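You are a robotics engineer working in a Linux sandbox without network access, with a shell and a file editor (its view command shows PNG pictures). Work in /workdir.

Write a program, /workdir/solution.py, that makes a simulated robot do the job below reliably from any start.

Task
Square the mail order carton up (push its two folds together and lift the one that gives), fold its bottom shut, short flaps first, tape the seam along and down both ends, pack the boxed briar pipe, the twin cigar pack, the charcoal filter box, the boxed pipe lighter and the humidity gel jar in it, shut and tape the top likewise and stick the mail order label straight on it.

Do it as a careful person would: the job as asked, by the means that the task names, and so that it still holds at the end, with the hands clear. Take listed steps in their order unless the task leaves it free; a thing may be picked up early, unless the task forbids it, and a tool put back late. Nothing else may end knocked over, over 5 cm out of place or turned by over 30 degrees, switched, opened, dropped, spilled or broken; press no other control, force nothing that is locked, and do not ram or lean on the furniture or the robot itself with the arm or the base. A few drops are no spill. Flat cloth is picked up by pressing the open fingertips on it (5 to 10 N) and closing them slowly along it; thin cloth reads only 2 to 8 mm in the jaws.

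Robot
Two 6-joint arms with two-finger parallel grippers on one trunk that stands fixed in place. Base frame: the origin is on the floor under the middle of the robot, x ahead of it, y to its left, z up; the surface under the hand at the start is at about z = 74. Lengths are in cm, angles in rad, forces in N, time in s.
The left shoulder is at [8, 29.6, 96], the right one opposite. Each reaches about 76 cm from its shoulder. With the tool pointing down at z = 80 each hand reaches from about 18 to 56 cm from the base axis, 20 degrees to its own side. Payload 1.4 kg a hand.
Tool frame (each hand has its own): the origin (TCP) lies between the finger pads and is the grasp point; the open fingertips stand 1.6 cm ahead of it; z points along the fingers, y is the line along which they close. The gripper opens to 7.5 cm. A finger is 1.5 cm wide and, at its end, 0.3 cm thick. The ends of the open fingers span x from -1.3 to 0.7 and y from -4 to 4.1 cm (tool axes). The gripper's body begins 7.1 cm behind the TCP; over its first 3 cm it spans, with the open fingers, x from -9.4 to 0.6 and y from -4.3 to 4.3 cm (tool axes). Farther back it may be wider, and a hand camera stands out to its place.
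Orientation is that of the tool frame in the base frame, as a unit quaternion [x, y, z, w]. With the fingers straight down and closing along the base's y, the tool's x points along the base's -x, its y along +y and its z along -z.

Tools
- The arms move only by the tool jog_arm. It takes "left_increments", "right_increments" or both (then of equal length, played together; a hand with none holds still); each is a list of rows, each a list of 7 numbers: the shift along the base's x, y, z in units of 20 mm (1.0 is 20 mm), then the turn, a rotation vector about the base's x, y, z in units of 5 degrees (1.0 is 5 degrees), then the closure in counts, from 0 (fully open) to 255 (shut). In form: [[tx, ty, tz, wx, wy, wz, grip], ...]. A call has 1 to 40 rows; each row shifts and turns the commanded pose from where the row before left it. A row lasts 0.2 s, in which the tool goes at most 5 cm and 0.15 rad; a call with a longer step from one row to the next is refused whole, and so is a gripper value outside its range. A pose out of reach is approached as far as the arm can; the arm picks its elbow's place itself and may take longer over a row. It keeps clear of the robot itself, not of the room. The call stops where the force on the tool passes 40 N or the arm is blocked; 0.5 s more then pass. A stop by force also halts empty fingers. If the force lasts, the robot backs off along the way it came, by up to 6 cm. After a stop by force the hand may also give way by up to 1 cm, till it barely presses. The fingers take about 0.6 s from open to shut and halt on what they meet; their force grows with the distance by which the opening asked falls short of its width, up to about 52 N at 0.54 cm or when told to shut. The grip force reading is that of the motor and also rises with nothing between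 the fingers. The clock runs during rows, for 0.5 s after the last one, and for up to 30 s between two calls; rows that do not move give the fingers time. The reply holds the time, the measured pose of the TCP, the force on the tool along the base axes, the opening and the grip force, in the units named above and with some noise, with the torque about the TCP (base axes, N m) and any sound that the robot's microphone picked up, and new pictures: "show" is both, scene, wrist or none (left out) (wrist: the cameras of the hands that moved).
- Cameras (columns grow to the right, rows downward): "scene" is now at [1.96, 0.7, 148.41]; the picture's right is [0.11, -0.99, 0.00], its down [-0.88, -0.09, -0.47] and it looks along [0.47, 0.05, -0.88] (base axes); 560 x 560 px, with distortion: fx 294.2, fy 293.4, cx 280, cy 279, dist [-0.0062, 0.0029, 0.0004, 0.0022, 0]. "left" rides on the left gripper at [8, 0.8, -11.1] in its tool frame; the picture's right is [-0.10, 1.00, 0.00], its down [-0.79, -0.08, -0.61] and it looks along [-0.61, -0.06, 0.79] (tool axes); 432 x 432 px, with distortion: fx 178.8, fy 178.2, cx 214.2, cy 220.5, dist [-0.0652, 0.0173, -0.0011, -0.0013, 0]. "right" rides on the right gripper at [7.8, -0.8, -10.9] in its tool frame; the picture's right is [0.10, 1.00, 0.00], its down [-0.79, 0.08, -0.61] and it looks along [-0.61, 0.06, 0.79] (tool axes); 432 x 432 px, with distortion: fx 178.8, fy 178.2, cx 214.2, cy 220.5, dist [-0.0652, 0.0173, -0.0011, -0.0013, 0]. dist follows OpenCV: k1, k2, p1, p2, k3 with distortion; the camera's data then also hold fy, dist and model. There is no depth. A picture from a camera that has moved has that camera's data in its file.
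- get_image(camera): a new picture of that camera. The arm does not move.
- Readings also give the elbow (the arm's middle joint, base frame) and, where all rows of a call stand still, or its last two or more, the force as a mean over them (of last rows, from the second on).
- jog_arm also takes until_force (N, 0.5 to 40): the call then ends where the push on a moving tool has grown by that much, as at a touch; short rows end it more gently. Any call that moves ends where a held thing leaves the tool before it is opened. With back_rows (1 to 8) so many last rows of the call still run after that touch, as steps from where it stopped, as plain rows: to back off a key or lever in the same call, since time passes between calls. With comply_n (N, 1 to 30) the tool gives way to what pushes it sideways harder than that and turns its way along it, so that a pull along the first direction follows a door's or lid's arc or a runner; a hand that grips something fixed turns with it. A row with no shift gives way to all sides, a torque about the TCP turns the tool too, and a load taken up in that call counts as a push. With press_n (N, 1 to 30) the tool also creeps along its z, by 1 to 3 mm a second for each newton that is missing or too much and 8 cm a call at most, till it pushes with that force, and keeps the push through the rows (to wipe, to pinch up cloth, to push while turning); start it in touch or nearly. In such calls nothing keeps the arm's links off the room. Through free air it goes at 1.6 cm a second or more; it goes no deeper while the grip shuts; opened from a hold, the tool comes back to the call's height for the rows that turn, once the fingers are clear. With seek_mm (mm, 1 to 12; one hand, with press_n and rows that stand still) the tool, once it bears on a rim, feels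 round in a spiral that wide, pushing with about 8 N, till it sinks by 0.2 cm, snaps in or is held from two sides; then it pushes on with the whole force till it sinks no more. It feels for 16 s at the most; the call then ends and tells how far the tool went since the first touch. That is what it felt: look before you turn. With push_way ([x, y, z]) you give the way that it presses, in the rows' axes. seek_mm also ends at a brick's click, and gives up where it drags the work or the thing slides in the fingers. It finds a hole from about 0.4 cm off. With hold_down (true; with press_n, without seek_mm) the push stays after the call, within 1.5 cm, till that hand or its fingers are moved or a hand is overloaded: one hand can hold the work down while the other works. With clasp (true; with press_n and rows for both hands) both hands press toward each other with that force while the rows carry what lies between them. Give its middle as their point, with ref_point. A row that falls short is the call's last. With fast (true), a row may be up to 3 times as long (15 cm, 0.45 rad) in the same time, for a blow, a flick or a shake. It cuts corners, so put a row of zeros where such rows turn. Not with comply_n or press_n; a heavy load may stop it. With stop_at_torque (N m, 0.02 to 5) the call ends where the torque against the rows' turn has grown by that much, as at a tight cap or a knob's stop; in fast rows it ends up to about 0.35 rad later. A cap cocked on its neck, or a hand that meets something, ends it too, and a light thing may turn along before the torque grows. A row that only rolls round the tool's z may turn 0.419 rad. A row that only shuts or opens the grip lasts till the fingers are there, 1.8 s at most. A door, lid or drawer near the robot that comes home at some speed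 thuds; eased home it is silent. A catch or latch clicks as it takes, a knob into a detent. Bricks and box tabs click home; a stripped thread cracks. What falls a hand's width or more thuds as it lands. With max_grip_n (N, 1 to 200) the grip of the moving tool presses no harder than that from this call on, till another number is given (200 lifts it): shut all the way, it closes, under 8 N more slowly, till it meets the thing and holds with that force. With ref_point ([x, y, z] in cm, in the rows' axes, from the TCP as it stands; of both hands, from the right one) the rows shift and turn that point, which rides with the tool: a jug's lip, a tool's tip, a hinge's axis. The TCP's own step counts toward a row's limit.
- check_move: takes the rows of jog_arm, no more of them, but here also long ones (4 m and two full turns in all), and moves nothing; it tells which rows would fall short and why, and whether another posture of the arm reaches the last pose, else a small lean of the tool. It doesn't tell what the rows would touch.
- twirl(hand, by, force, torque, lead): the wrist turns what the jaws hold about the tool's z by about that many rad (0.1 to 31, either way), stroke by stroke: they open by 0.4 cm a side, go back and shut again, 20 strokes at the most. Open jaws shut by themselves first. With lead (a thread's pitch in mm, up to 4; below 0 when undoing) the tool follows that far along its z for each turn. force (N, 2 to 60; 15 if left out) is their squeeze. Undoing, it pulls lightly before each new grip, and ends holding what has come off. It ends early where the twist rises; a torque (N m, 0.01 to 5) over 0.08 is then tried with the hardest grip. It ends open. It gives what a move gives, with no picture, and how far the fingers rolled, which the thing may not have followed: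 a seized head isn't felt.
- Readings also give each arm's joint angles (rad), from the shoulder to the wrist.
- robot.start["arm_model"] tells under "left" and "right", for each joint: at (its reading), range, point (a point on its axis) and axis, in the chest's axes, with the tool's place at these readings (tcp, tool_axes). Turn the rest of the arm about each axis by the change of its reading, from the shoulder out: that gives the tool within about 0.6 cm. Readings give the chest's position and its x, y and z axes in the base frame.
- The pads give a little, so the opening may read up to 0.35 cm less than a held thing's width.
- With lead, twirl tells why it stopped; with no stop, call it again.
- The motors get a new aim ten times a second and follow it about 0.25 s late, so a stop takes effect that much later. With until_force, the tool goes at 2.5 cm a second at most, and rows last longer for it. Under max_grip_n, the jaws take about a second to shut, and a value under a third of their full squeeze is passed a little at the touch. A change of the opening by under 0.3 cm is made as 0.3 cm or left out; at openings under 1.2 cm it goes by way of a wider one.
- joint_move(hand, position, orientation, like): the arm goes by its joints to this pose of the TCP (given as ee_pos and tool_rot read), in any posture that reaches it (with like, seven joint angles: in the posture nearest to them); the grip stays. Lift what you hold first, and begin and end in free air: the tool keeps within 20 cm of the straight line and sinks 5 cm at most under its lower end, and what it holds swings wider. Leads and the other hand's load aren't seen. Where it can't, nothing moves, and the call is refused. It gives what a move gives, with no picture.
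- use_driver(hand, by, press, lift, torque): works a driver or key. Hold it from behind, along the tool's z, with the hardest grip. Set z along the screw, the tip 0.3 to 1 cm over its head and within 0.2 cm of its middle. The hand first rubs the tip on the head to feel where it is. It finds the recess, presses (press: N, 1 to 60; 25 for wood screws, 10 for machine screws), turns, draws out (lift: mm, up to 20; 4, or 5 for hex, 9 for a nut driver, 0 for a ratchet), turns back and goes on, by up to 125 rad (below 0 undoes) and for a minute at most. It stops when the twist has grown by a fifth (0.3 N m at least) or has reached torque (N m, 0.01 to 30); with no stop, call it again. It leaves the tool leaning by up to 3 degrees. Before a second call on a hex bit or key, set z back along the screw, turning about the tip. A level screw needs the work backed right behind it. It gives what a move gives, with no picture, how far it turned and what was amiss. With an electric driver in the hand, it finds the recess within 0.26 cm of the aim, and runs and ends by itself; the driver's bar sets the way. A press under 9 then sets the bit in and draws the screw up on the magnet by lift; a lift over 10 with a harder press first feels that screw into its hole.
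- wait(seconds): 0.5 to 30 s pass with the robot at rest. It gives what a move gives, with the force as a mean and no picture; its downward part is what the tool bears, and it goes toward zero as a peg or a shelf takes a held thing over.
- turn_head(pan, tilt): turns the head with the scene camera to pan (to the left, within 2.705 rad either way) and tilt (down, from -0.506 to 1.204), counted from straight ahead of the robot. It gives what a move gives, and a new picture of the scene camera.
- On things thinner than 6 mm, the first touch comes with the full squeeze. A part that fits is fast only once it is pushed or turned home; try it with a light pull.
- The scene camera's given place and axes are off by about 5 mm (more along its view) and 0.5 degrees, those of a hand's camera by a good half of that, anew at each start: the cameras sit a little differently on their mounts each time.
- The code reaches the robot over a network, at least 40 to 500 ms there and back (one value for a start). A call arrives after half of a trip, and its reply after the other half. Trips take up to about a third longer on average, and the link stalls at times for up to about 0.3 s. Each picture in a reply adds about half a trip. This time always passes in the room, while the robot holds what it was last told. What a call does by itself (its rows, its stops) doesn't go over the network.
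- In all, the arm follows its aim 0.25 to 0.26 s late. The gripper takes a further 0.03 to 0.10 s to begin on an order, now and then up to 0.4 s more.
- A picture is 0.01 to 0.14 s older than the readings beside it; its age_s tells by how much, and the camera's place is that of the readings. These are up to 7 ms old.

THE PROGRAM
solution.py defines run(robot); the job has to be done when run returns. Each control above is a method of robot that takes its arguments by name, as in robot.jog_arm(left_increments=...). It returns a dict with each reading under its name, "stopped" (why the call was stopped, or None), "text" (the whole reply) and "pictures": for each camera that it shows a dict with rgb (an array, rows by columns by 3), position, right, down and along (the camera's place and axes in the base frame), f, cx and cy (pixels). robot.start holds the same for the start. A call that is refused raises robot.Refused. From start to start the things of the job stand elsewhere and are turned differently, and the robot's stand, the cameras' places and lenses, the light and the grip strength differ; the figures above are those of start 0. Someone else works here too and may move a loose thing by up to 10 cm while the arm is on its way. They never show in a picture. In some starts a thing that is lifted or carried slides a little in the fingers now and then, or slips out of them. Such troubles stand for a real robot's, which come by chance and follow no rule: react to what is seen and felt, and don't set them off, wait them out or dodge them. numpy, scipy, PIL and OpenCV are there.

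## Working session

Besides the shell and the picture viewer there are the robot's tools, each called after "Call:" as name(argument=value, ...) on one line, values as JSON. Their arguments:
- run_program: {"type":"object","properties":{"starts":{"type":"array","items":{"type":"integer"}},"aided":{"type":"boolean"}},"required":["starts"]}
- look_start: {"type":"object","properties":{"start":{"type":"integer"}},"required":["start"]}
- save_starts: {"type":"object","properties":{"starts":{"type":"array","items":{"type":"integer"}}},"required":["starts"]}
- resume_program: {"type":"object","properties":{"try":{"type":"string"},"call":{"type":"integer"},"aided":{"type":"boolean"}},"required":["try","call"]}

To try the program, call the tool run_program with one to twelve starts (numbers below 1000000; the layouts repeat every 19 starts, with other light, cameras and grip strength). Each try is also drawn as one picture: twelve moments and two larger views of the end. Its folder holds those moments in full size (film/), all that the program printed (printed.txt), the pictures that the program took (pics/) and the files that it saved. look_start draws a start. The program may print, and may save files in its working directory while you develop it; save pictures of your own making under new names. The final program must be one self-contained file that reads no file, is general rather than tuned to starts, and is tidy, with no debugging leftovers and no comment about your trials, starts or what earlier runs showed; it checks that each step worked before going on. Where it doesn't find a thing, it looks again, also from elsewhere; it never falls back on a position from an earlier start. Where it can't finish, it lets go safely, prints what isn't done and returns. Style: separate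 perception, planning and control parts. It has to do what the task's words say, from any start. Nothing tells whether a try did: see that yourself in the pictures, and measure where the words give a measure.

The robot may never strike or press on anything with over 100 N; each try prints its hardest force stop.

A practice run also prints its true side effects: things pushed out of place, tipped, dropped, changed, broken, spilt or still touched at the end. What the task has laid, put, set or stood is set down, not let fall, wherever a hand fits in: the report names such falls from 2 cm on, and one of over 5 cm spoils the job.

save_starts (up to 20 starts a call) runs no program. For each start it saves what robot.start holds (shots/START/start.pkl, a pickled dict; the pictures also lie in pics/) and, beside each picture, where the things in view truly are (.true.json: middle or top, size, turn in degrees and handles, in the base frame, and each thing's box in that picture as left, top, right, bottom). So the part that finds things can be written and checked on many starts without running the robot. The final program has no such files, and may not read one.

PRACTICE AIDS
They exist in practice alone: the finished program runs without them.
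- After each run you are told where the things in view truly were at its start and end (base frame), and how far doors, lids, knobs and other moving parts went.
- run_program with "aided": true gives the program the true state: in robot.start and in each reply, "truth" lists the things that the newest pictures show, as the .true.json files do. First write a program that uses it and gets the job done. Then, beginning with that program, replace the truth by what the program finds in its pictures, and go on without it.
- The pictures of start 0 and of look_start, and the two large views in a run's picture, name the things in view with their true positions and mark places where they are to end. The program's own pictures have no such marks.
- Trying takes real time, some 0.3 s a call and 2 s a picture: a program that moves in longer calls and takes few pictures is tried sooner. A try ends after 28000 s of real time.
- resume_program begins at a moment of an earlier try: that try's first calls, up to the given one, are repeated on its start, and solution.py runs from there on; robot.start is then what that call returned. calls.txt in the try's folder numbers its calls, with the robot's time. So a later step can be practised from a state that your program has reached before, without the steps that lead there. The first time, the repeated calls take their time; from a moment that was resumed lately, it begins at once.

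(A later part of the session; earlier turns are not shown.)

```bash
cd /workdir && cat src/45_gestures.py
```

```text
# ======================================================================================
# Planning: gestures
# ======================================================================================

PINCH_DEPTH, PINCH_ASIDE, PINCH_UPRIGHT = 1.3, -3.0, 92
PINCH_STYLES = {"dip": (20, 28, 35, 40), "skew": (-35, -45, -25, -55, -63), "last_dip": (PINCH_UPRIGHT, 88, 84)}
ROLLER = np.array([14.15, -5.1, 2.9])
GUN_CENTRE, GUN_WEIGHT = np.array([2.7, 0.2, 2.9]), 4.0
SLOTS = {CIGARS: (3.0, -4.0, 90, 0.7), PIPE: (-2.8, -4.0, 90, 0.7), JAR: (3.0, -8.2, 90, 3.3),
         FILTERS: (3.0, -1.4, 90, 3.3), LIGHTER: (-2.8, -2.0, 90, 4.5)}
LABEL_SPOT = (3.7, 0.0, -90, 0.3)


def on_flap(inward, half, bend, radius):
    """A point on a flap whose hinge lies `half` from the rim's middle, and the way to push it."""
    return (radius * (sind(bend) * inward + cosd(bend) * Z) - half * inward), cosd(bend) * inward - sind(bend) * Z


@functools.lru_cache(maxsize=None)
def drag(hand, flat):
    """Shut fingertips press on the flat carton, or on the top of the shut one, which then slides with them."""
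    def build(ahead, aside, tilt, yaw):
        point = np.array([ahead, SIDE[hand] * aside - flat * WIDTH / 2, 0.8 if flat else 0.4])
        aim = Aim(point, rot_x(-10 * SIDE[hand]) @ rot_z(yaw) @ rot_y(-tilt) @ DOWN)
        return {"enter": [aim.moved(4 * Z), aim.moved(0.7 * Z)], "press": [aim.but(force=-8 * Z)]}

    spots = {"ahead": (0, 8, -8), "aside": (15, 18, 11 if hand == LEFT else 4)} if flat else {"ahead": (0, 4, -4), "aside": (9, 6)}
    return Gesture(hand, build, **spots, tilt=(0, 20), yaw=(0, -40, 40, -80, 80))


@functools.lru_cache(maxsize=None)
def push_fold(hand, first=0):
    """Shut fingertips on the creases of the lying carton's folds. The right fold is the one that gives and rises.

    `first` is the angle that the walls have to begin with.
    """
    side = SIDE[hand]

    def build(lean, flip, tilt, along):
        stop = np.array([0, LENGTH / 2 + 0.2, 0.25 + 0.6 * abs(sind(lean))])
        upright = rot_y(-lean) @ DOWN @ rot_z(flip)

        def aim(angle, push=0.0):
            fold = rot_x(-angle) @ (0, -WIDTH - 0.25, -0.3) + (along, -LENGTH / 2, np.interp(angle, (12, 30), (0.8, -0.7)))
            if hand == LEFT:
                return Aim(stop, rot_x(-tilt) @ upright, force=push * unit(fold - stop) * Y - (3 + push / 8) * Z)
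            axes = rot_x(np.interp(angle, (15, 40, 85, 120), (tilt, 12, 12, 32))) @ upright
            return Aim(fold, axes, force=np.interp(angle, (0, 8, 30, 50), (-1, 1, 1, 0)) * Z - push * unit(fold - stop))

        start, end = aim(first).relaxed(), aim(66).relaxed()
        return {"enter": [start.moved(side * 1.5 * Y + 5 * Z), start.moved(side * 0.8 * Y + Z)],
                "land": [aim(first).moved(side * gap * Y) for gap in (0.6, -0.7)] + [aim(first, 4), aim(first, 11)],
                "brace": [aim(8, 11).but(force=aim(8, 11).force * (1, 1, hand == RIGHT))],
                "push": [aim(10, push) for push in (20, 26, 31, 34, 34)],
                "crack": [aim(15, 14), aim(22, 11), aim(30, 8), aim(40, 6)],
                "open": [aim(60, 5), aim(80, 4.5), aim(95, 4), aim(108, 3.5)],
                "leave": [aim(90, 1), aim(78).relaxed(), end, end.moved(side * 2 * Y + 0.7 * Z),
                          end.moved((0, 4, 4) if hand == LEFT else (0, -8, 0.7))]}

    choices = {"tilt": (45, 38), "along": (0,)} if hand == LEFT else {"tilt": (35, 25, 45), "along": (0, 2, -2.5)}
    gesture = Gesture(hand, build, lean=(0, 15, -15, 30, -30, 42), flip=(0, 180), **choices)
    return gesture.only(costs=gesture.costs + [abs(style["lean"]) / 100 + abs(style["along"]) / 20 for style in gesture.styles])


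def pinch_axes(dip, skew):
    return rot_y(dip) @ frame(X, -Y) @ rot_y(skew)


def lift_flap(back, height):
    """Pinches the upper flap of the lying carton and swings it up about the edge that lies `back` from the middle."""
    edge = np.array([back, PINCH_ASIDE, 0])
    from_edge = np.array([PINCH_DEPTH - FLAP - WALL / 2 - back, 0, height])

    def build(dip, skew, last_dip):
        def aim(angle, opening=SHUT, lift=0.0):
            point = edge + rot_y(angle) @ (from_edge + 0.8 * (angle <= dip) * X) + lift * Z
            return Aim(point, pinch_axes(np.interp(angle, (dip, 90), (dip, last_dip)), skew), opening, ref=ZERO)

        mouth = aim(0, WIDE, 0.02 * dip)
        loose = max(1.3, 0.3 + 2.6 * np.tan(np.radians(dip - 6)))
        on_edge = Aim(edge, aim(90).axes, ref=-(rot_y(90) @ from_edge) @ pinch_axes(PINCH_UPRIGHT, skew))
        return {"enter": [mouth.moved(rot_y(dip) @ (-6, 0, 0)), mouth], "hook": [aim(4, loose)],
                "raise": [aim(dip - 14, loose), aim(dip - 8), aim(dip)],
                "swing": [aim(angle, lift=4.5) for angle in np.linspace(dip, 90, 7)], "set": [on_edge.moved(2 * Z - X), on_edge, aim(90)]}

    return Gesture(RIGHT, build, **PINCH_STYLES).only("enter", "raise")


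@functools.lru_cache(maxsize=None)
def hold_far_flap():
    """Where lift_flap ends, in the frame of the standing carton's rim."""
    def build(dip, skew, last_dip):
        hold = Aim(np.array([WIDTH / 2 + 0.2, PINCH_ASIDE, FLAP - PINCH_DEPTH]), pinch_axes(last_dip, skew), ref=ZERO)
        rest = hold.but(axes=pinch_axes(83, skew)).moved(-0.8 * X)
        above = rest.but(opening=4.0).moved((0, -2, 5))
        return {"enter": [above, hold.but(opening=4.0)], "hold": [hold], "rest": [rest], "leave": [above]}

    gesture = Gesture(RIGHT, build, **PINCH_STYLES)
    return gesture.only("hold", costs=gesture.costs + [(PINCH_UPRIGHT - style["last_dip"]) / 25 for style in gesture.styles])


def fold_short_flap(hand, deepest, shear=90):
    """Folds a short flap far in, as it springs half of the way back.

    Open fingers square the walls until the flap is between them; near the held wall they shear them least.
    """
    inward, squaring = -SIDE[hand] * Y, hand == LEFT
    aside = WIDTH * np.array([(1 - sind(shear)) / 4, 0.5 * cosd(shear), 0])

    def build(lean, twist):
        def aim(bend, push=0.0, radius=7.1, opening=SHUT):
            tilt, early = np.interp(bend, (80, 135), (40, 18)), squaring * np.interp(bend, (50, 100), (1, 0))
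            point, way = on_flap(inward, LENGTH / 2 + 0.2, bend, radius)
            axes = rot_z(twist - 3 * early) @ rot_y(lean * (early - 1)) @ frame(sind(tilt) * inward - cosd(tilt) * Z, -inward)
            return Aim(point + 3.5 * early * X - 0.4 * Z - 0.5 * way, axes, opening * squaring, push * way, TIP - 0.5 * X)

        return {"enter": [aim(-20, 0, radius, WIDE).moved(aside) for radius in (12, 7.2)],
                "fold": [aim(bend, 4.0 if bend else 3.0, opening=WIDE * (bend < 45))
                         for bend in (0, 20, 38, 58, 80, (80 + deepest) / 2, deepest)],
                "leave": [aim(deepest - 25, 1), aim(70), aim(30, 0, 11)]}

    return Gesture(hand, build, lean=(8, 16, 24), twist=(0,) if squaring else (0, -15, -30, 15))


@functools.lru_cache(maxsize=None)
def pinch_near_flap(first=0):
    """Holds the near long flap by its left end, with the fingers' backs out of the far flap's way.

    The fold's moment comes with a push that keeps the carton down.
    """
    def build(skew):
        def aim(bend, opening=SHUT, out=0.0, down=0.0):
            point = on_flap(X, WIDTH / 2 + 0.15, bend, 6.3 + 0.6 * out)[0] + (LENGTH / 2 - 1.3 + out) * Y
            axes = rot_y(bend) @ frame(-Z, Y) @ rot_y(skew)
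            return Aim(point, axes, opening, -down * Z, ZERO, -down * point[0] / 100 * Y)

        return {"enter": [aim(first, 5.7, 4.5), aim(first, 5.7)], "half": [aim(max(first, bend), down=5) for bend in (20, 40, 55)],
                "fold": [aim(72, down=5), aim(55, down=3)], "rest": [aim(41)], "leave": [aim(41, 3.1, 4)]}

    return Gesture(LEFT, build, skew=(-76, -82, -70))


@functools.lru_cache(maxsize=None)
def bridge_short_flaps():
    """The fingertips hold the left short flap down and the hand's camera the right one."""
    def build(slew):
        def aim(height, push=0.0):
            axes = rot_z(slew) @ frame(sind(56) * Y - cosd(56) * Z, -Z)
            tip = Aim(np.array([5.3 + 0.09 * slew, 7.4, height]), axes, ref=TIP + 0.6 * X)
            return tip.about(np.array([5.2, 0, -4.5])).but(force=-push * Z)

        return {"enter": [aim(12), aim(6)], "press": [aim(2, 6), aim(0, 9)], "leave": [aim(4), aim(12)]}

    return Gesture(RIGHT, build, slew=(-10, -4))


@functools.lru_cache(maxsize=None)
def draw_far_flap():
    """The outer face of the shut fingers draws the far long flap toward the robot."""
    def build(skew, along):
        def aim(bend, push, tilt, depth, gap=0.0):
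            way = rot_y(-max(tilt + 10, bend - 12)) @ -X
            point = on_flap(-X, WIDTH / 2 + 0.15, bend, FLAP)[0] + along * Y - gap * way
            return Aim(point, pinch_axes(90 - tilt, skew), SHUT, push * way, TIP + (-0.3, 0.3 + 0.27 * depth, -depth))

        start = aim(-5, 0, 35, 3, gap=2)
        return {"enter": [start.moved(4 * Z), start],
                "fold": [aim(10, 7, 35, 2.6), aim(28, 9, 35, 2), *(aim(bend, 9, 30, 1.4) for bend in (45, 60, 73, 86))],
                "leave": [aim(60, 2, 30, 1.4), aim(40, 0, 30, 1.5, gap=2.5)]}

    return Gesture(RIGHT, build, skew=(0, -15, -30), along=(-2.5, -5, -7.5))


def pressing_axes(tilt, lean, slew):
    return rot_z(slew) @ rot_x(-lean) @ frame(-sind(tilt) * X - cosd(tilt) * Z, Z)


@functools.lru_cache(maxsize=None)
def press_long_flaps():
    """The fingers' slanted backs hold both long flaps shut.

    They slide along the seam as they sink, so that the flaps' edges do not catch on them.
    """
    def build(lean, slew):
        def aim(ahead, left, height, push=0.0):
            axes = pressing_axes(np.interp(height, (2, 5), (31, 40)), lean, slew)
            return Aim(np.array([ahead, left, height]), axes, SHUT, -push * Z, np.array([-1.9, 0, 0.5]))

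        return {"enter": [aim(-3.6, 2, 11.5), aim(-3.6, 2, 8)],
                "press": [aim(-3.8, 4, 5.3, 6), aim(-4, 5.7, 3.2, 13), aim(-3.3, 6.5, 1, 18), aim(-2.6, 6.5, 0.5, 20)],
                "leave": [aim(-2.6, 6.5, 0.7), aim(-1, 6.5, 3.5)]}

    return Gesture(LEFT, build, lean=(20, 12, 28), slew=(0, -10, 10))


@functools.lru_cache(maxsize=None)
def steady_carton():
    """Shut fingertips press the closed carton onto the table, so that it stands the tape gun's push."""
    def build(lean, slew, tilt, left):
        aim = Aim(np.array([np.interp(left, (0.5, 4), (3.5, 6.3)), left, 0.6]), pressing_axes(tilt, lean, slew))
        aside = aim.but(point=np.array([7, left, 3.6]))
        return {"enter": [aside], "press": [aim.moved(1.5 * Z), aim, aim.but(force=-20 * Z)], "leave": [aim, aside]}

    return Gesture(LEFT, build, lean=(10, 20, 0, 30), slew=(0, 15, 30), tilt=(34, 25, 42), left=(0.5, -2, 6))


def gun_grip(dip=10, flip=180):
    """The fingers round the handle of the gun that lies on its side, in the gun's frame."""
    return Aim(np.array([-6.0, -1.65, 2.3]), rot_y(-dip) @ DOWN @ rot_z(flip), ref=ZERO)


@functools.lru_cache(maxsize=None)
def take_gun(for_taping):
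    def build(dip):
        grip = gun_grip(dip, 180 * for_taping).but(opening=6.5)
        return {"enter": [grip.moved(7 * Z), grip]}

    return Gesture(RIGHT, build, dip=(10,) if for_taping else (30, 20, 40, 8, -8))


@functools.lru_cache(maxsize=None)
def run_tape():
    """The gun's roller goes up the right wall, along the seam and down the left wall, where a tilt cuts.

    On the left wall the push twists the soft wrist, which a slight turn makes up for.
    """
    grip = gun_grip()

    def build(aside):
        def aim(left, height, pitch, inward=0.0, down=0.0):
            gun = rot_z(np.interp(left, (9, 13), (0, -4))) @ rot_x(pitch) @ np.c_[-Y, Z, -X]
            return Aim(np.array([aside, left, height]), gun @ grip.axes, SHUT, inward * Y - down * Z, (ROLLER - grip.tcp) @ grip.axes)

        wall, top, low = LENGTH / 2 + BOARD + 1.15, 1.4, -6.3
        snug = wall - 0.7
        return {"enter": [aim(-wall - 2.5, -1, 90), aim(-wall - 1.8, low, 90)],
                "first wall": [aim(-wall, low, 90), aim(-wall, low, 90, 7), aim(-wall, -3, 90, 7, -1), aim(-wall, -1, 90, 6, -1)],
                "first edge": [aim(-wall, -0.6, 90, 1, -1), aim(-wall - 0.2, top + 1.2, 90)],
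                "landing": [aim(-11.6, top + 1.2, 90), aim(-11.4, top, 90, 0.5, 8)],
                "first half": [aim(-3, top, 80, 1, 9)],
                "second half": [aim(2, top, 70, 1, 9), aim(9.5, top, 44, 1, 9)],
                "second edge": [aim(9.5, top, 44, 1, 9), aim(11.7, top, 40, 0.7, 9), aim(11.9, top, 38, 0, 1),
                                aim(wall + 0.8, top, 38), aim(wall + 0.8, -2.2, 38), aim(snug, -2.2, 38)],
                "second wall": [aim(snug, -2.2, 38, -6), aim(snug, -3, 38, -7, 1), aim(snug, low, 44, -7, 1)],
                "cut": [aim(snug, low, 50, -6), aim(wall, low, 60, -5)],
                "leave": [aim(wall, low, 55), aim(wall + 3, low + 2, 52)]}

    handle, _, head = SHAPES[GUN].bounds
    points = (np.vstack([filled([handle, head], 6.0), cylinder(3.6, 0.9, 5.4, (0, 5.8))[::2]]) - grip.tcp) @ grip.axes
    return Gesture(RIGHT, build, np.c_[points, np.zeros(len(points))], aside=(0.35, 0.7, 0.0))


@functools.lru_cache(maxsize=None)
def tongs(hand):
    """A fingertip on each end wall lifts the carton off its middle, so that it swings onto its side."""
    side = SIDE[hand]

    def build(lean, flip, twist, tilt):
        def aim(ahead, height, push=0.0, gap=0.0):
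            point = np.array([ahead, side * (LENGTH / 2 + BOARD + 0.25 + gap), height])
            axes = rot_x(-side * tilt) @ rot_y(-lean) @ DOWN @ rot_z(flip + twist)
            return Aim(point, axes, SHUT, push * (0.06 * Z - side * Y))

        return {"enter": [aim(-5.5, 21, gap=3), aim(-5.5, 14, gap=2)],
                "lift": [aim(-5.5, 14), aim(-5.5, 14, 10), aim(-5.5, 21.5, 10)],
                "lower": [aim(-6.5, 21.5, 10), aim(-6.5, 18, 10), aim(-3, 17, 10), aim(0.4, 14.6, 10)],
                "leave": [aim(0.4, 14.4), aim(0.4, 14.6, gap=2), aim(0.4, 20, gap=4)]}

    return Gesture(hand, build, lean=(0, 15, 30, -15, 45, 60), flip=(0, 180), twist=(0, 18, -18), tilt=(27, 20))


@functools.lru_cache(maxsize=None)
def grasp(hand, name, level=True):
    """Takes a good across its width. Unless `level`, the jaws may lean, which reaches farther."""
    length, width, height = SHAPES[name].size

    def build(tilt, shift, roll, yaw):
        low = max(0.5 + 0.9 * abs(sind(tilt)) + 3.5 * abs(sind(roll)), height - 2.8)
        aim = Aim(np.array([0, 0, low]), rot_z(yaw) @ rot_x(roll) @ rot_y(tilt) @ DOWN, min(width + 2 + abs(roll) / 15, WIDE)).about(0.6 * Z)
        aim = aim.but(point=np.array([shift, 0, aim.point[2]]))
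        depth = WALL + FLAP + 2 - SLOTS[name][3]
        return {"enter": [aim.moved(5.5 * Z), aim], "carry": [aim.but(opening=SHUT).moved(depth * Z)],
                "set": [aim.but(opening=width + 0.9).moved(up * Z) for up in np.linspace(depth, 0, 5)]}

    gesture = Gesture(hand, build, tilt=(0, 10, -10, 20, -20, 30, -30, 42, -42),
                      shift=(0, 2, -2, 4, -4) if length > 10 else (0,),
                      roll=(0,) if level or name == JAR else (0, 10, -10, 18, -18),
                      yaw=range(0, 360, 30 if name == JAR else 180))
    return gesture.only(costs=np.array([abs(s["tilt"]) / 200 + abs(s["shift"]) / 25 + abs(s["roll"]) / 40 for s in gesture.styles]))


@functools.lru_cache(maxsize=None)
def look_down():
    """Holds the left hand's camera over a place at the height of the carton's rim."""
    def build(tilt, yaw):
        return {"enter": [Aim(np.array([0, 0, 22.0]), rot_z(yaw) @ rot_y(-tilt) @ DOWN, WIDE, ref=np.array([8, 0.8, -11.1]))
                          .moved(-tilt / 8 * Z)]}

    return Gesture(LEFT, build, tilt=(10, 20, 0), yaw=(-45, -90, 0, -135))


def rake(hand, depth, height):
    """Shut fingers reach over a good that lies too far off, and draw it nearer."""
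    def build(tilt, flip):
        axes = rot_y(-tilt) @ DOWN @ rot_z(flip)
        start = Aim(np.array([depth + 1.2 + 1.3 * np.tan(np.radians(tilt + 15)), 0, height - 1.1]), axes)
        return {"enter": [start.moved(4 * Z - 3 * X), start.moved(2 * Z), start], "draw": [start.moved(-8 * X)],
                "leave": [start.moved(5 * Z - 7 * X)]}

    return Gesture(hand, build, tilt=(25, 35, 45, 52), flip=(90, -90))


@functools.lru_cache(maxsize=None)
def carry_label():
    """Peels the label off by its free end and lays it down; told in the frame of the label's middle.

    Its glue holds on to the lower finger, so the upper finger pins it down while the jaws open.
    """
    def build(skew, steep, flip):
        def aim(ahead, height, dip, opening=SHUT):
            return Aim(np.array([ahead - 3.6, 0, height]), rot_y(dip) @ rot_z(skew) @ frame(X, -cosd(flip) * Y), opening)

        def pin(ahead, opening, push=8.0, height=0.3):
            return aim(ahead, height, 93, opening).but(ref=TIP - cosd(flip) * opening / 2 * Y, force=-push * Z)

        mouth = aim(0, 0.2, steep, 7.4 * sind(steep))
        return {"enter": [mouth.moved(rot_y(steep) @ (-4.6, 0, 0)), mouth],
                "close": [mouth.but(opening=opening) for opening in np.arange(0, mouth.opening, 0.4)[::-1]],
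                "peel": [aim(ahead, height, steep + 5) for ahead, height in ((0.7, 2.3), (1.8, 4.3), (3, 6.3), (4, 8.3), (5, 11.3))],
                "lay": [aim(0, 8, 25), aim(0.4, 4, 33), aim(0, 1.6, 33)],
                "pin": [aim(0.3, 1.2, 65), pin(0.6, SHUT, 0, 1.0), pin(1.8, 1.4, 0, 1.0), pin(1.8, 1.4, 2), pin(1.8, 1.4)],
                "free": [pin(3, 4), pin(4, WIDE)],
                "touch": [pin(4, WIDE, 0, 4), pin(4, WIDE, 0, -0.3), pin(4, WIDE)],
                "rub": [pin(8.8, WIDE), pin(-1.8, WIDE), pin(-1.8, WIDE, 0)], "leave": [pin(-1.8, WIDE, 0, 4)]}

    gesture = Gesture(RIGHT, build, skew=(25, 12, 0, 38, -15), steep=(30, 38, 45), flip=(0, 180))
    return gesture.only(costs=gesture.costs + [(style["steep"] - 30) / 50 for style in gesture.styles])


def lay_label(costs=None):
    return carry_label().only("lay", "pin", "rub", costs=costs)
```

```bash
cd /workdir && cat src/60_control.py src/25_things.py
```

```text
# ======================================================================================
# Control
# ======================================================================================

ROW_TIME, ROW_SHIFT, ROW_TURN, ROWS_PER_CALL = 0.2, 4.6, 0.14, 40
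FRICTION_LAG = np.radians([0.2, 0.47, 0.36, 0.26, 0.45, 0.3])
SAG = np.radians([0.0, 0.15, -0.24, 0.08, -0.04, 0.09])
HARDEST_GRIP = 200
SLIPPED = re.compile(r"row (?P<row>\d+) \((?P<hand>left|right) hand\): the held thing left")
FELL_SHORT = re.compile(r"(?P<hand>left|right) hand out of reach.*?row (?P<row>\d+).*?short by (?P<by>[\d.]+) cm")


class Trouble(Exception):
    """A step did not work."""


def expect(condition, trouble):
    if not condition:
        raise Trouble(trouble)


@dataclass
class Cargo:
    """What a hand carries, in tool axes."""
    boxes: list = ()
    weight: float = 0.0
    centre: np.ndarray = field(default_factory=ZERO.copy)

    @classmethod
    def of(cls, boxes, aim, weight, centre):
        return cls([(box - aim.tcp) @ aim.axes for box in boxes], weight, (centre - aim.tcp) @ aim.axes)

    @property
    def balls(self):
        return np.pad(filled(self.boxes, 2.5), ((0, 0), (0, 1))) if self.boxes else ()


class Hand:
    """One soft arm: it pushes by being told to go beyond where it is meant to be."""

    def __init__(self, name, reply):
        self.name, self.arm, self.cargo = name, Arm(name), Cargo()
        self.read(reply)
        self.aim = Aim(ZERO, DOWN, self.width)
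        self.give_in()
        self.adrift = False

    def read(self, reply):
        self.readings = np.array(reply[self.name + "_joint angles"], float)[[0, 1, 3, 4, 5, 6]]
        self.width = reply[self.name + "_grip_width"]
        self.read_pose = (np.array(reply[self.name + "_ee_pos"], float),
                          Rotation.from_quat(reply[self.name + "_tool_rot"]).as_matrix())

    def give_in(self):
        """Takes the measured pose as the aim, as the robot does after a stop."""
        self.aim, self.wanted = self.pose(), self.joints
        self.told, self.told_pose = self.readings, self.read_pose
        self.lag = self.trim = np.zeros(6)
        self.adrift = True

    def recalibrate(self, arm):
        self.wanted = self.wanted + arm.offsets - self.arm.offsets
        self.arm = arm
        self.aim = self.pose(self.wanted)

    @property
    def joints(self):
        return self.readings + self.arm.offsets

    def pose(self, joints=None):
        tcp, axes, _, _ = self.arm.chain(self.joints if joints is None else joints)
        return Aim(tcp + axes @ self.aim.ref, axes, self.aim.opening, ref=self.aim.ref)

    @property
    def miss(self):
        return self.pose().point - self.aim.point

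    def balls(self, loaded=True):
        return self.arm.balls(self.joints, self.width, self.cargo.balls if loaded else ())

    def held_boxes(self):
        pose = self.pose()
        return [pose.tcp + box @ pose.axes.T for box in self.cargo.boxes]

    def order(self, joints, aim):
        """The joint readings to ask for, so that the arm gets to `joints` and pushes as aimed."""
        tcp, axes, _, _ = self.arm.chain(joints)
        strain = self.arm.strain(joints, aim.point, aim.force, aim.moment)
        strain = strain + self.arm.strain(joints, tcp + axes @ self.cargo.centre, self.cargo.weight * Z)
        self.lag = np.clip(self.lag + 2 * (joints - self.wanted), -FRICTION_LAG, FRICTION_LAG)
        self.trim = self.trim * np.exp(-3 * np.abs(joints - self.wanted).max())
        self.wanted, self.aim = joints, aim
        order = joints + strain + self.lag + SAG + self.trim - self.arm.offsets
        return np.clip(order, JOINT_LOW - 0.02, JOINT_HIGH + 0.02)

    def trail(self, order, count):
        return np.linspace(self.told, order, count + 1)

    def rows_needed(self, order):
        tcps, axes, _, _ = Arm(self.name).chain(self.trail(order, 8))
        shifts, turns = norm(np.diff(tcps, axis=0)), norm(to_rotvec(axes[1:] @ axes[:-1].swapaxes(1, 2)))
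        return int(8 * max(shifts.max() / ROW_SHIFT, turns.max() / ROW_TURN)) + 1

    def tell(self, order):
        self.told, self.told_pose = order, Arm(self.name).chain(order)[:2]

    def row(self, order):
        tcp, axes = self.told_pose
        self.tell(order)
        shift, turned = self.told_pose[0] - tcp, np.degrees(to_rotvec(self.told_pose[1] @ axes.T))
        return [*(shift / 2).tolist(), *(turned / 5).tolist(), int(round(255 * (1 - np.clip(self.aim.opening / WIDE, 0, 1))))]

    def halt(self, before, order, short):
        """Notes that the rows have ended `short` cm before an order."""
        length = norm(np.subtract(*Arm(self.name).chain(np.array([before, order]))[0]))
        self.tell(order + (before - order) * min(short / (length + 1e-6), 1))
        self.adrift = True


class Body:
    """Moves the two arms and takes pictures."""

    def __init__(self, robot):
        self.robot = robot
        self.hands = {name: Hand(name, robot.start) for name in SIDE}
        self.left, self.right = self.hands[LEFT], self.hands[RIGHT]
        self.heard = ""

    def play(self, steps, **options):
        """Sends steps, each {hand: (joints, aim)}, as rows.

        It goes on where a mere flap has left the fingers, or where a row has fallen a little short.
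        """
        hands = {name: self.hands[name] for name in steps[0]}
        rows, trails, owners = {name: [] for name in hands}, {name: [hand.told] for name, hand in hands.items()}, [0]
        for k, step in enumerate(steps):
            orders = {name: hand.order(*step[name]) for name, hand in hands.items()}
            count = max(hand.rows_needed(orders[name]) for name, hand in hands.items())
            owners += [k] * count
            for name, hand in hands.items():
                trails[name] += list(hand.trail(orders[name], count)[1:])
                rows[name] += [hand.row(order) for order in trails[name][-count:]]
        still = {name: (hand.wanted, hand.aim) for name, hand in self.hands.items()}
        for first in range(0, len(owners) - 1, ROWS_PER_CALL):
            increments = {name + "_increments": rows[name][first:first + ROWS_PER_CALL] for name in hands}
            try:
                reply = self.take(self.robot.jog_arm(**increments, **options), hands)
            except self.robot.Refused as refusal:
                for name, hand in hands.items():
                    hand.tell(trails[name][first])
                raise Trouble(f"a move was refused: {refusal}") from refusal
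            slip, short = SLIPPED.search(reply["stopped"] or ""), FELL_SHORT.search(reply["text"])
            if slip and not self.hands[slip["hand"]].cargo.weight:
                return self.play([{**still, **step} for step in steps[owners[first + int(slip["row"])]:]], **options)
            expect(not reply["stopped"], reply["stopped"])
            if short:
                row = first + int(short["row"])
                for name, hand in hands.items():
                    hand.halt(*trails[name][row - 1:row + 1], float(short["by"]) * (name == short["hand"]))
                expect(float(short["by"]) < 3, f"the {short['hand']} arm is hemmed in")
                return self.play(steps[owners[row] + 1:], **options) if owners[row] < owners[-1] else None

    def take(self, reply, moving):
        self.heard += reply.get("heard") or ""
        for name, hand in self.hands.items():
            if name in moving:
                hand.read(reply)
            if reply["stopped"]:
                hand.give_in()
            hand.read(reply)
        return reply

    def regain(self, name):
        """A stop leaves the robot's commanded pose uncertain. A move to a given pose, in free air, makes it known again."""
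        hand = self.hands[name]
        if hand.adrift:
            tcp, axes = hand.told_pose
            with contextlib.suppress(self.robot.Refused):
                reply = self.robot.joint_move(hand=name, position=tcp.tolist(), like=np.insert(hand.told, 2, 0).tolist(),
                                              orientation=Rotation.from_matrix(axes).as_quat().tolist())
                hand.adrift = bool(self.take(reply, [name])["stopped"])

    def move(self, left=None, right=None, speed=10.0, hold=0, **options):
        """Takes the hands in step through their aims, on straight lines."""
        ways = {name: way if isinstance(way, list) else [way] for name, way in ((LEFT, left), (RIGHT, right)) if way}
        starts = {name: self.hands[name].aim for name in ways}
        steps = []
        for k in range(max(map(len, ways.values()))):
            ends = {name: way[min(k, len(way) - 1)] for name, way in ways.items()}
            time = max(starts[name].time_to(ends[name], speed) for name in ways)
            for part in np.linspace(0, 1, int(time / ROW_TIME) + 2)[1:]:
                aims = {name: starts[name].toward(ends[name], part) for name in ways}
                steps.append({name: (self.hands[name].arm.reach(aim), aim) for name, aim in aims.items()})
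            starts = ends
        self.play(steps + steps[-1:] * hold, **options)

    def swing(self, routes, opening=None, pace=1.0):
        """Takes hands through postures, {hand: [joints]}, on straight lines of their joints."""
        paths = {name: np.array([self.hands[name].wanted, *route]) for name, route in routes.items()}
        lengths = {name: np.cumsum(np.r_[0, np.abs(np.diff(path, axis=0)).max(1) + 1e-6]) for name, path in paths.items()}
        count = int(max(length[-1] for length in lengths.values()) / (0.09 * pace)) + 1
        steps = []
        for part in np.cumsum(np.r_[0.25, 0.6, np.ones(count), 0.6, 0.25]) / (count + 1.7):
            step = {}
            for name, path in paths.items():
                joints = np.array([np.interp(part * lengths[name][-1], lengths[name], angles) for angles in path.T])
                aim = self.hands[name].pose(joints)
                step[name] = joints, aim if opening is None else aim.but(opening=opening)
            steps.append(step)
        self.play(steps)

    def relax(self):
        """Takes all push off the hands, where they are."""
        for hand in self.hands.values():
            hand.aim, hand.wanted = hand.pose(), hand.joints
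        self.move(self.left.aim, self.right.aim, hold=3)

    def settle(self, *names):
        """Takes out what friction has left between the aims and the measured poses."""
        for name in names:
            hand = self.hands[name]
            hand.trim = hand.trim + np.clip(hand.wanted - hand.joints, -0.015, 0.015)
        self.move(**{name: self.hands[name].aim for name in names})

    def grip(self, name, opening=SHUT, force=HARDEST_GRIP):
        """Shuts or opens the fingers and gives their opening."""
        self.move(**{name: self.hands[name].aim.but(opening=opening)}, hold=4, max_grip_n=force)
        return self.hands[name].width

    def turn_head(self, pan, tilt):
        self.robot.turn_head(pan=pan, tilt=tilt)

    def picture(self, camera):
        """A view in which all that the robot itself covers is marked as hidden."""
        view = View(self.robot.get_image(camera=camera)["pictures"][camera])
        for hand in self.hands.values():
            centres, radii = hand.balls(loaded=False)
            view = view.without_balls(centres, 1.15 * radii + 0.7)
        return view.without([PLATE], 3) if camera == "scene" else view


# ======================================================================================
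# Perception: the things of the job
# ======================================================================================

LENGTH, WIDTH, WALL, FLAP, BOARD = 25.0, 17.0, 10.1, 8.6, 0.35
TABLE_SIZE, TABLE_RIM = np.array([70.0, 130.0]), 1.4
LABEL_LENGTH, LABEL_WIDTH, FEEDER_HEIGHT = 11.4, 7.6, 7.5
PLATE = corners((-20, 15), (-42, 42), (87.5, 89))
TRUNK = [corners((-20, 16.5), (-43, 43), (70, 90)), corners((-7, -0.3), (-3.5, 3.5), (90, 150)),
         corners((1, 11), (25, 35), (90, 98)), corners((1, 11), (-35, -25), (90, 98))]
TABLE_TOP = corners(*[(-half, half) for half in TABLE_SIZE / 2 - TABLE_RIM], (0,))
LABEL = corners((-LABEL_LENGTH / 2, LABEL_LENGTH / 2), (-LABEL_WIDTH / 2, LABEL_WIDTH / 2), (0,))
PIPE, CIGARS, FILTERS, LIGHTER, JAR = GOODS = "pipe box", "cigar pack", "filter box", "lighter box", "gel jar"
FLAT, GUN, FEEDER, LEAFLET = "flat carton", "tape gun", "label feeder", "leaflet"


def tube_solids(shear=90.0, upper=(0, 0, 0, 0), lower=(0, 0, 0, 0)):
    """The carton's boards about its middle, the tube along z and the long walls along y.

    The flaps' bends are listed for the near, right, far and left wall.
    """
    skew = WIDTH / 2 * np.array([sind(shear), -cosd(shear), 0])
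    folds = [LENGTH / 2 * a * Y + b * skew for a, b in ((1, -1), (-1, -1), (-1, 1), (1, 1))]
    solids = []
    for k in range(4):
        start, end = folds[k], folds[(k + 1) % 4]
        along, length = unit(end - start), norm(end - start)
        out = np.array([along[1], -along[0], 0])
        solids.append(start + corners((0, length), (0, BOARD), (-WALL / 2, WALL / 2)) @ [along, out, Z])
        for up, bend in ((Z, upper[k]), (-Z, lower[k])):
            hinge = start + BOARD / 2 * out + (WALL / 2 - 0.4 * (k % 2)) * up
            axes = [along, cosd(bend) * out + sind(bend) * up, cosd(bend) * up - sind(bend) * out]
            solids.append(hinge + corners((0.3, length - 0.3), (-BOARD / 2, BOARD / 2), (0, FLAP)) @ axes)
    return solids


def lying_solids(shear, upper=(0, 0, 0, 0), lower=(0, 0, 0, 0)):
    """The carton lying on its near wall, about that wall's middle, its upper flaps toward -x."""
    lift = np.array([0, -WIDTH / 2 * cosd(shear), BOARD + WIDTH / 2 * sind(shear)])
    return [solid @ rot_y(-90).T + lift for solid in tube_solids(shear, upper, lower)]


def on_flat_carton(flat, ahead, left, yaw=0.0):
    """A place on top of the flat carton, which thins toward its left fold."""
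    return flat.sub(ahead, left, yaw, np.interp(left, (LENGTH / 2 - WIDTH, LENGTH / 2), (1.3, 0.7)))


def probes(xs, ys, zs, gap=1.0):
    """Points on a box's top, and pairs of points round it of which one shows what is beside it."""
    def spread(span, inset):
        return np.linspace(span[0] + inset, span[1] - inset, 5)

    ring = [(x, y) for x in spread(xs, gap) for y in (ys[0] - gap, ys[1] + gap)]
    ring += [(x, y) for y in spread(ys, gap) for x in (xs[0] - gap, xs[1] + gap)]
    return (corners(spread(xs, gap / 2), spread(ys, gap / 2), zs[1:]),
            np.array([[(x, y, z) for z in zs] for x, y in ring]))


@dataclass
class Shape:
    """How a thing looks: solids of one colour, its bounds and the probes that find it."""
    colour: str
    solids: list
    bounds: list
    inside: np.ndarray
    outside: np.ndarray
    period: float = 360.0
    step: float = 1.0

    @property
    def size(self):
        return np.ptp(np.vstack(self.bounds), axis=0)

    @classmethod
    def box(cls, colour, length, width, height, **changes):
        spans = (-length / 2, length / 2), (-width / 2, width / 2), (0, height)
        return replace(cls(colour, [corners(*spans)], [corners(*spans)], *probes(*spans), 180.0), **changes)

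    @classmethod
    def flat_carton(cls):
        spans = (-13.6, 13.6), (-LENGTH / 2 - WIDTH, LENGTH / 2), (0, 1.2)
        sheets = list(np.reshape(lying_solids(2.2), (4, -1, 3)))
        return cls("card", sheets, [corners(*spans)], *probes(*spans, gap=2.0), 180.0, 2.0)

    @classmethod
    def gun(cls):
        handle = (-15.3, -3.6), (-2.65, -0.65), (1.4, 4.4)
        bounds = [corners(*handle), corners((-1.8, 9), (-4.5, 6.3), (0, 5.8)), corners((9, 15.4), (-6.3, -2), (0, 5.8))]
        inside, outside = probes(*handle, gap=1.4)
        return cls("gun", [cylinder(3.6, 0.9, 5.4, (0.5, 5.3)), corners(*handle)], bounds,
                   np.vstack([inside, cylinder(3.6, 0.9, 4.6, (5.3,))]),
                   np.vstack([outside, cylinder(3.6, 0.9, 6.6, (0, 5.3)).reshape(-1, 2, 3)]))

    @classmethod
    def feeder(cls):
        """About the middle of the label, which hangs over the feeder's front, toward the table's front."""
        body = (-2.3, 8.5), (-5.8, 5.8), (0, FEEDER_HEIGHT)
        margins = np.vstack([corners((0, 2, 4, 6), (-4.8, 4.8), body[2][1:]), corners((7,), (-4, 0, 4), body[2][1:])])
        paper = corners((-1, 1, 3, 4.8), (-3, 0, 3), body[2][1:] * 2).reshape(-1, 2, 3)
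        return cls("dark", [corners(*body)], [corners((-5.7, 8.5), (-6, 6), body[2])], margins,
                   np.vstack([paper, probes(*body, gap=1.5)[1]]), 90.0)

    @classmethod
    def leaflet(cls):
        """It leans back and shows three rows of brown drawings."""
        drawings = [(23, y) for y in (15.5, 5.2, -5.2, -15.5)] + [(14, y) for y in (15.3, 5, -5)] + [(6.5, 10), (6.5, -10)]
        blanks = [(up, y) for up in (23, 14) for y in (10.3, 0, -10.3)] + [(14, -15.5), (6, 0), (6, 18), (6, -18)]
        blanks += [(19, y) for y in (15.5, 5.2, -5.2, -15.5)] + [(10, 12), (10, -12), (0.5, 10), (0.5, -10)]

        def on_face(spots):
            return np.array([[(up * sind(25) - 9.6, y + aside, up * cosd(25)) for aside in (-1, 1)] for up, y in spots])

        sheet = corners((0, 6), (-21, 21), (0, 29.5)) @ rot_y(25).T - 9.6 * X
        return cls("cream", [sheet[:4]], [sheet], on_face(drawings).reshape(-1, 3), on_face(blanks), 45.0)


SHAPES = {
    FLAT: Shape.flat_carton(),
    GUN: Shape.gun(),
    FEEDER: Shape.feeder(),
    PIPE: Shape.box("green", 14.0, 4.8, 3.8),
    JAR: Shape.box("yellow", 4.9, 4.9, 3.9, solids=[cylinder(0, 0, 2.45, (2.9, 3.9))], period=10.0),
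    FILTERS: Shape.box("blue", 7.0, 4.5, 3.5),
    LIGHTER: Shape.box("red", 6.5, 4.2, 2.8),
    LEAFLET: Shape.leaflet(),
    CIGARS: Shape.box("ivory", 14.0, 4.4, 2.6),
}


def outline_terms(view, name, place):
    terms = [(view, place.put(SHAPES[name].solids), SHAPES[name].colour)]
    return terms + [(view, place.put([LABEL + FEEDER_HEIGHT * Z]), "white")] * (name == FEEDER)


def find_table(view):
    """The table by its white top and its thin wooden rim."""
    def boxed(image, grow):
        return cv2.boxFilter(image, -1, tuple(int(size) + grow for size in TABLE_SIZE[::-1]), normalize=False,
                             borderType=cv2.BORDER_CONSTANT)

    xs, ys = np.meshgrid(np.arange(-20, 125.0), np.arange(-125, 125.0), indexing="ij")
    guesses = []
    for yaw in np.arange(-60, 60, 1.5):
        points = np.stack([xs, ys, 0 * xs + TABLE_Z], -1) @ rot_z(yaw).T
        pixels = view.project(points)
        wood, white = (view.sample(view.mask(colour) * (1 - view.hidden), pixels) for colour in ("cream", "white"))
        rim = cv2.morphologyEx(wood, cv2.MORPH_TOPHAT, np.ones((5, 5))) * cv2.dilate(white, np.ones((5, 5)))
        scores = boxed(rim, 3) - boxed(rim, -5) + 0.03 * boxed(white, -3)
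        guesses.append((scores.max(), *points.reshape(-1, 3)[scores.argmax(), :2], yaw))
    fit = fit_outlines(lambda values: [(view, Place(*values).put([TABLE_TOP]), "white")], (*max(guesses)[1:], TABLE_Z), (3, 3, 3, 1))
    return Place(*fit.values[:3]) if fit.support > 0.35 else None


def find_thing(view, name, table, known=(), near=None):
    """The rough place of a thing. Searches the table, or the surroundings of `near`, but not what the known solids cover."""
    shape = SHAPES[name]
    free = 1 - view.without(known).hidden
    evidence = (2 * view.mask(shape.colour) - 1) * free - 0.3 * (1 - free)
    spots, = table.put([corners(*(np.arange(-half, half, shape.step) for half in TABLE_SIZE / 2 - 2), (0,))])
    if near is not None:
        spots = spots[norm(spots - near.at()) < 16] + (near.z - TABLE_Z) * Z

    def seen(points, yaw):
        places = spots[:, None] + points.reshape(-1, 3) @ rot_z(yaw).T
        return view.sample(evidence, view.project(places), -0.3).reshape(len(spots), *points.shape[:-1])

    def score(yaw):
        return (seen(shape.inside, yaw).mean(1) - seen(shape.outside, yaw).min(2).mean(1)) / 2

    spots = spots[seen(shape.inside, table.yaw).max(1) > 0]
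    if not len(spots):
        return None
    yaws = table.yaw + np.arange(-shape.period / 2, shape.period / 2, 7.5)
    spots = spots[np.argsort(-np.max([score(yaw) for yaw in yaws[::3]], 0))[:400]]
    scores = np.array([score(yaw) for yaw in yaws])
    turned, spot = np.unravel_index(scores.argmax(), scores.shape)
    return Place(*spots[spot, :2], yaws[turned], spots[spot, 2]) if scores.max() > 0.35 else None


def fit_thing(views, name, guess, others):
    """The place of a thing within about 2 cm of the guess, among other boxes.

    A short box may also lie crosswise, a long one farther along its length.
    """
    def model(values):
        return [term for view in views for term in outline_terms(view, name, Place(*values, guess.z))]

    shape = SHAPES[name]
    views = [view.without_clutter(others, guess.put(shape.bounds), shape.colour) for view in views]
    widest = min(2 * view.focal[0] / norm(view.position - guess.at()) for view in views)
    reaches = [reach for reach in (18, 13, 9) if reach < widest] + [6, 4, 3, 2, 2]
    fit = fit_outlines(model, [*guess], (2, 2, 15), reaches)
    for rival in [guess.sub(yaw=90)] * (name in (FILTERS, LIGHTER)) + [guess.sub(-5), guess.sub(5)] * (name in (PIPE, CIGARS)):
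        other = fit_outlines(model, [*rival], (2, 2, 15), reaches)
        fit = other if other.support > fit.support + 0.05 else fit
    place = Place(*fit.values, guess.z)
    coloured = name in (FLAT, *GOODS) and any(view.share(shape.colour, *place.put([shape.inside])) > 0.85 for view in views)
    return place if fit.support > (0.2 if coloured else 0.45) and fit.spread[:2].max() < 0.6 else None
```

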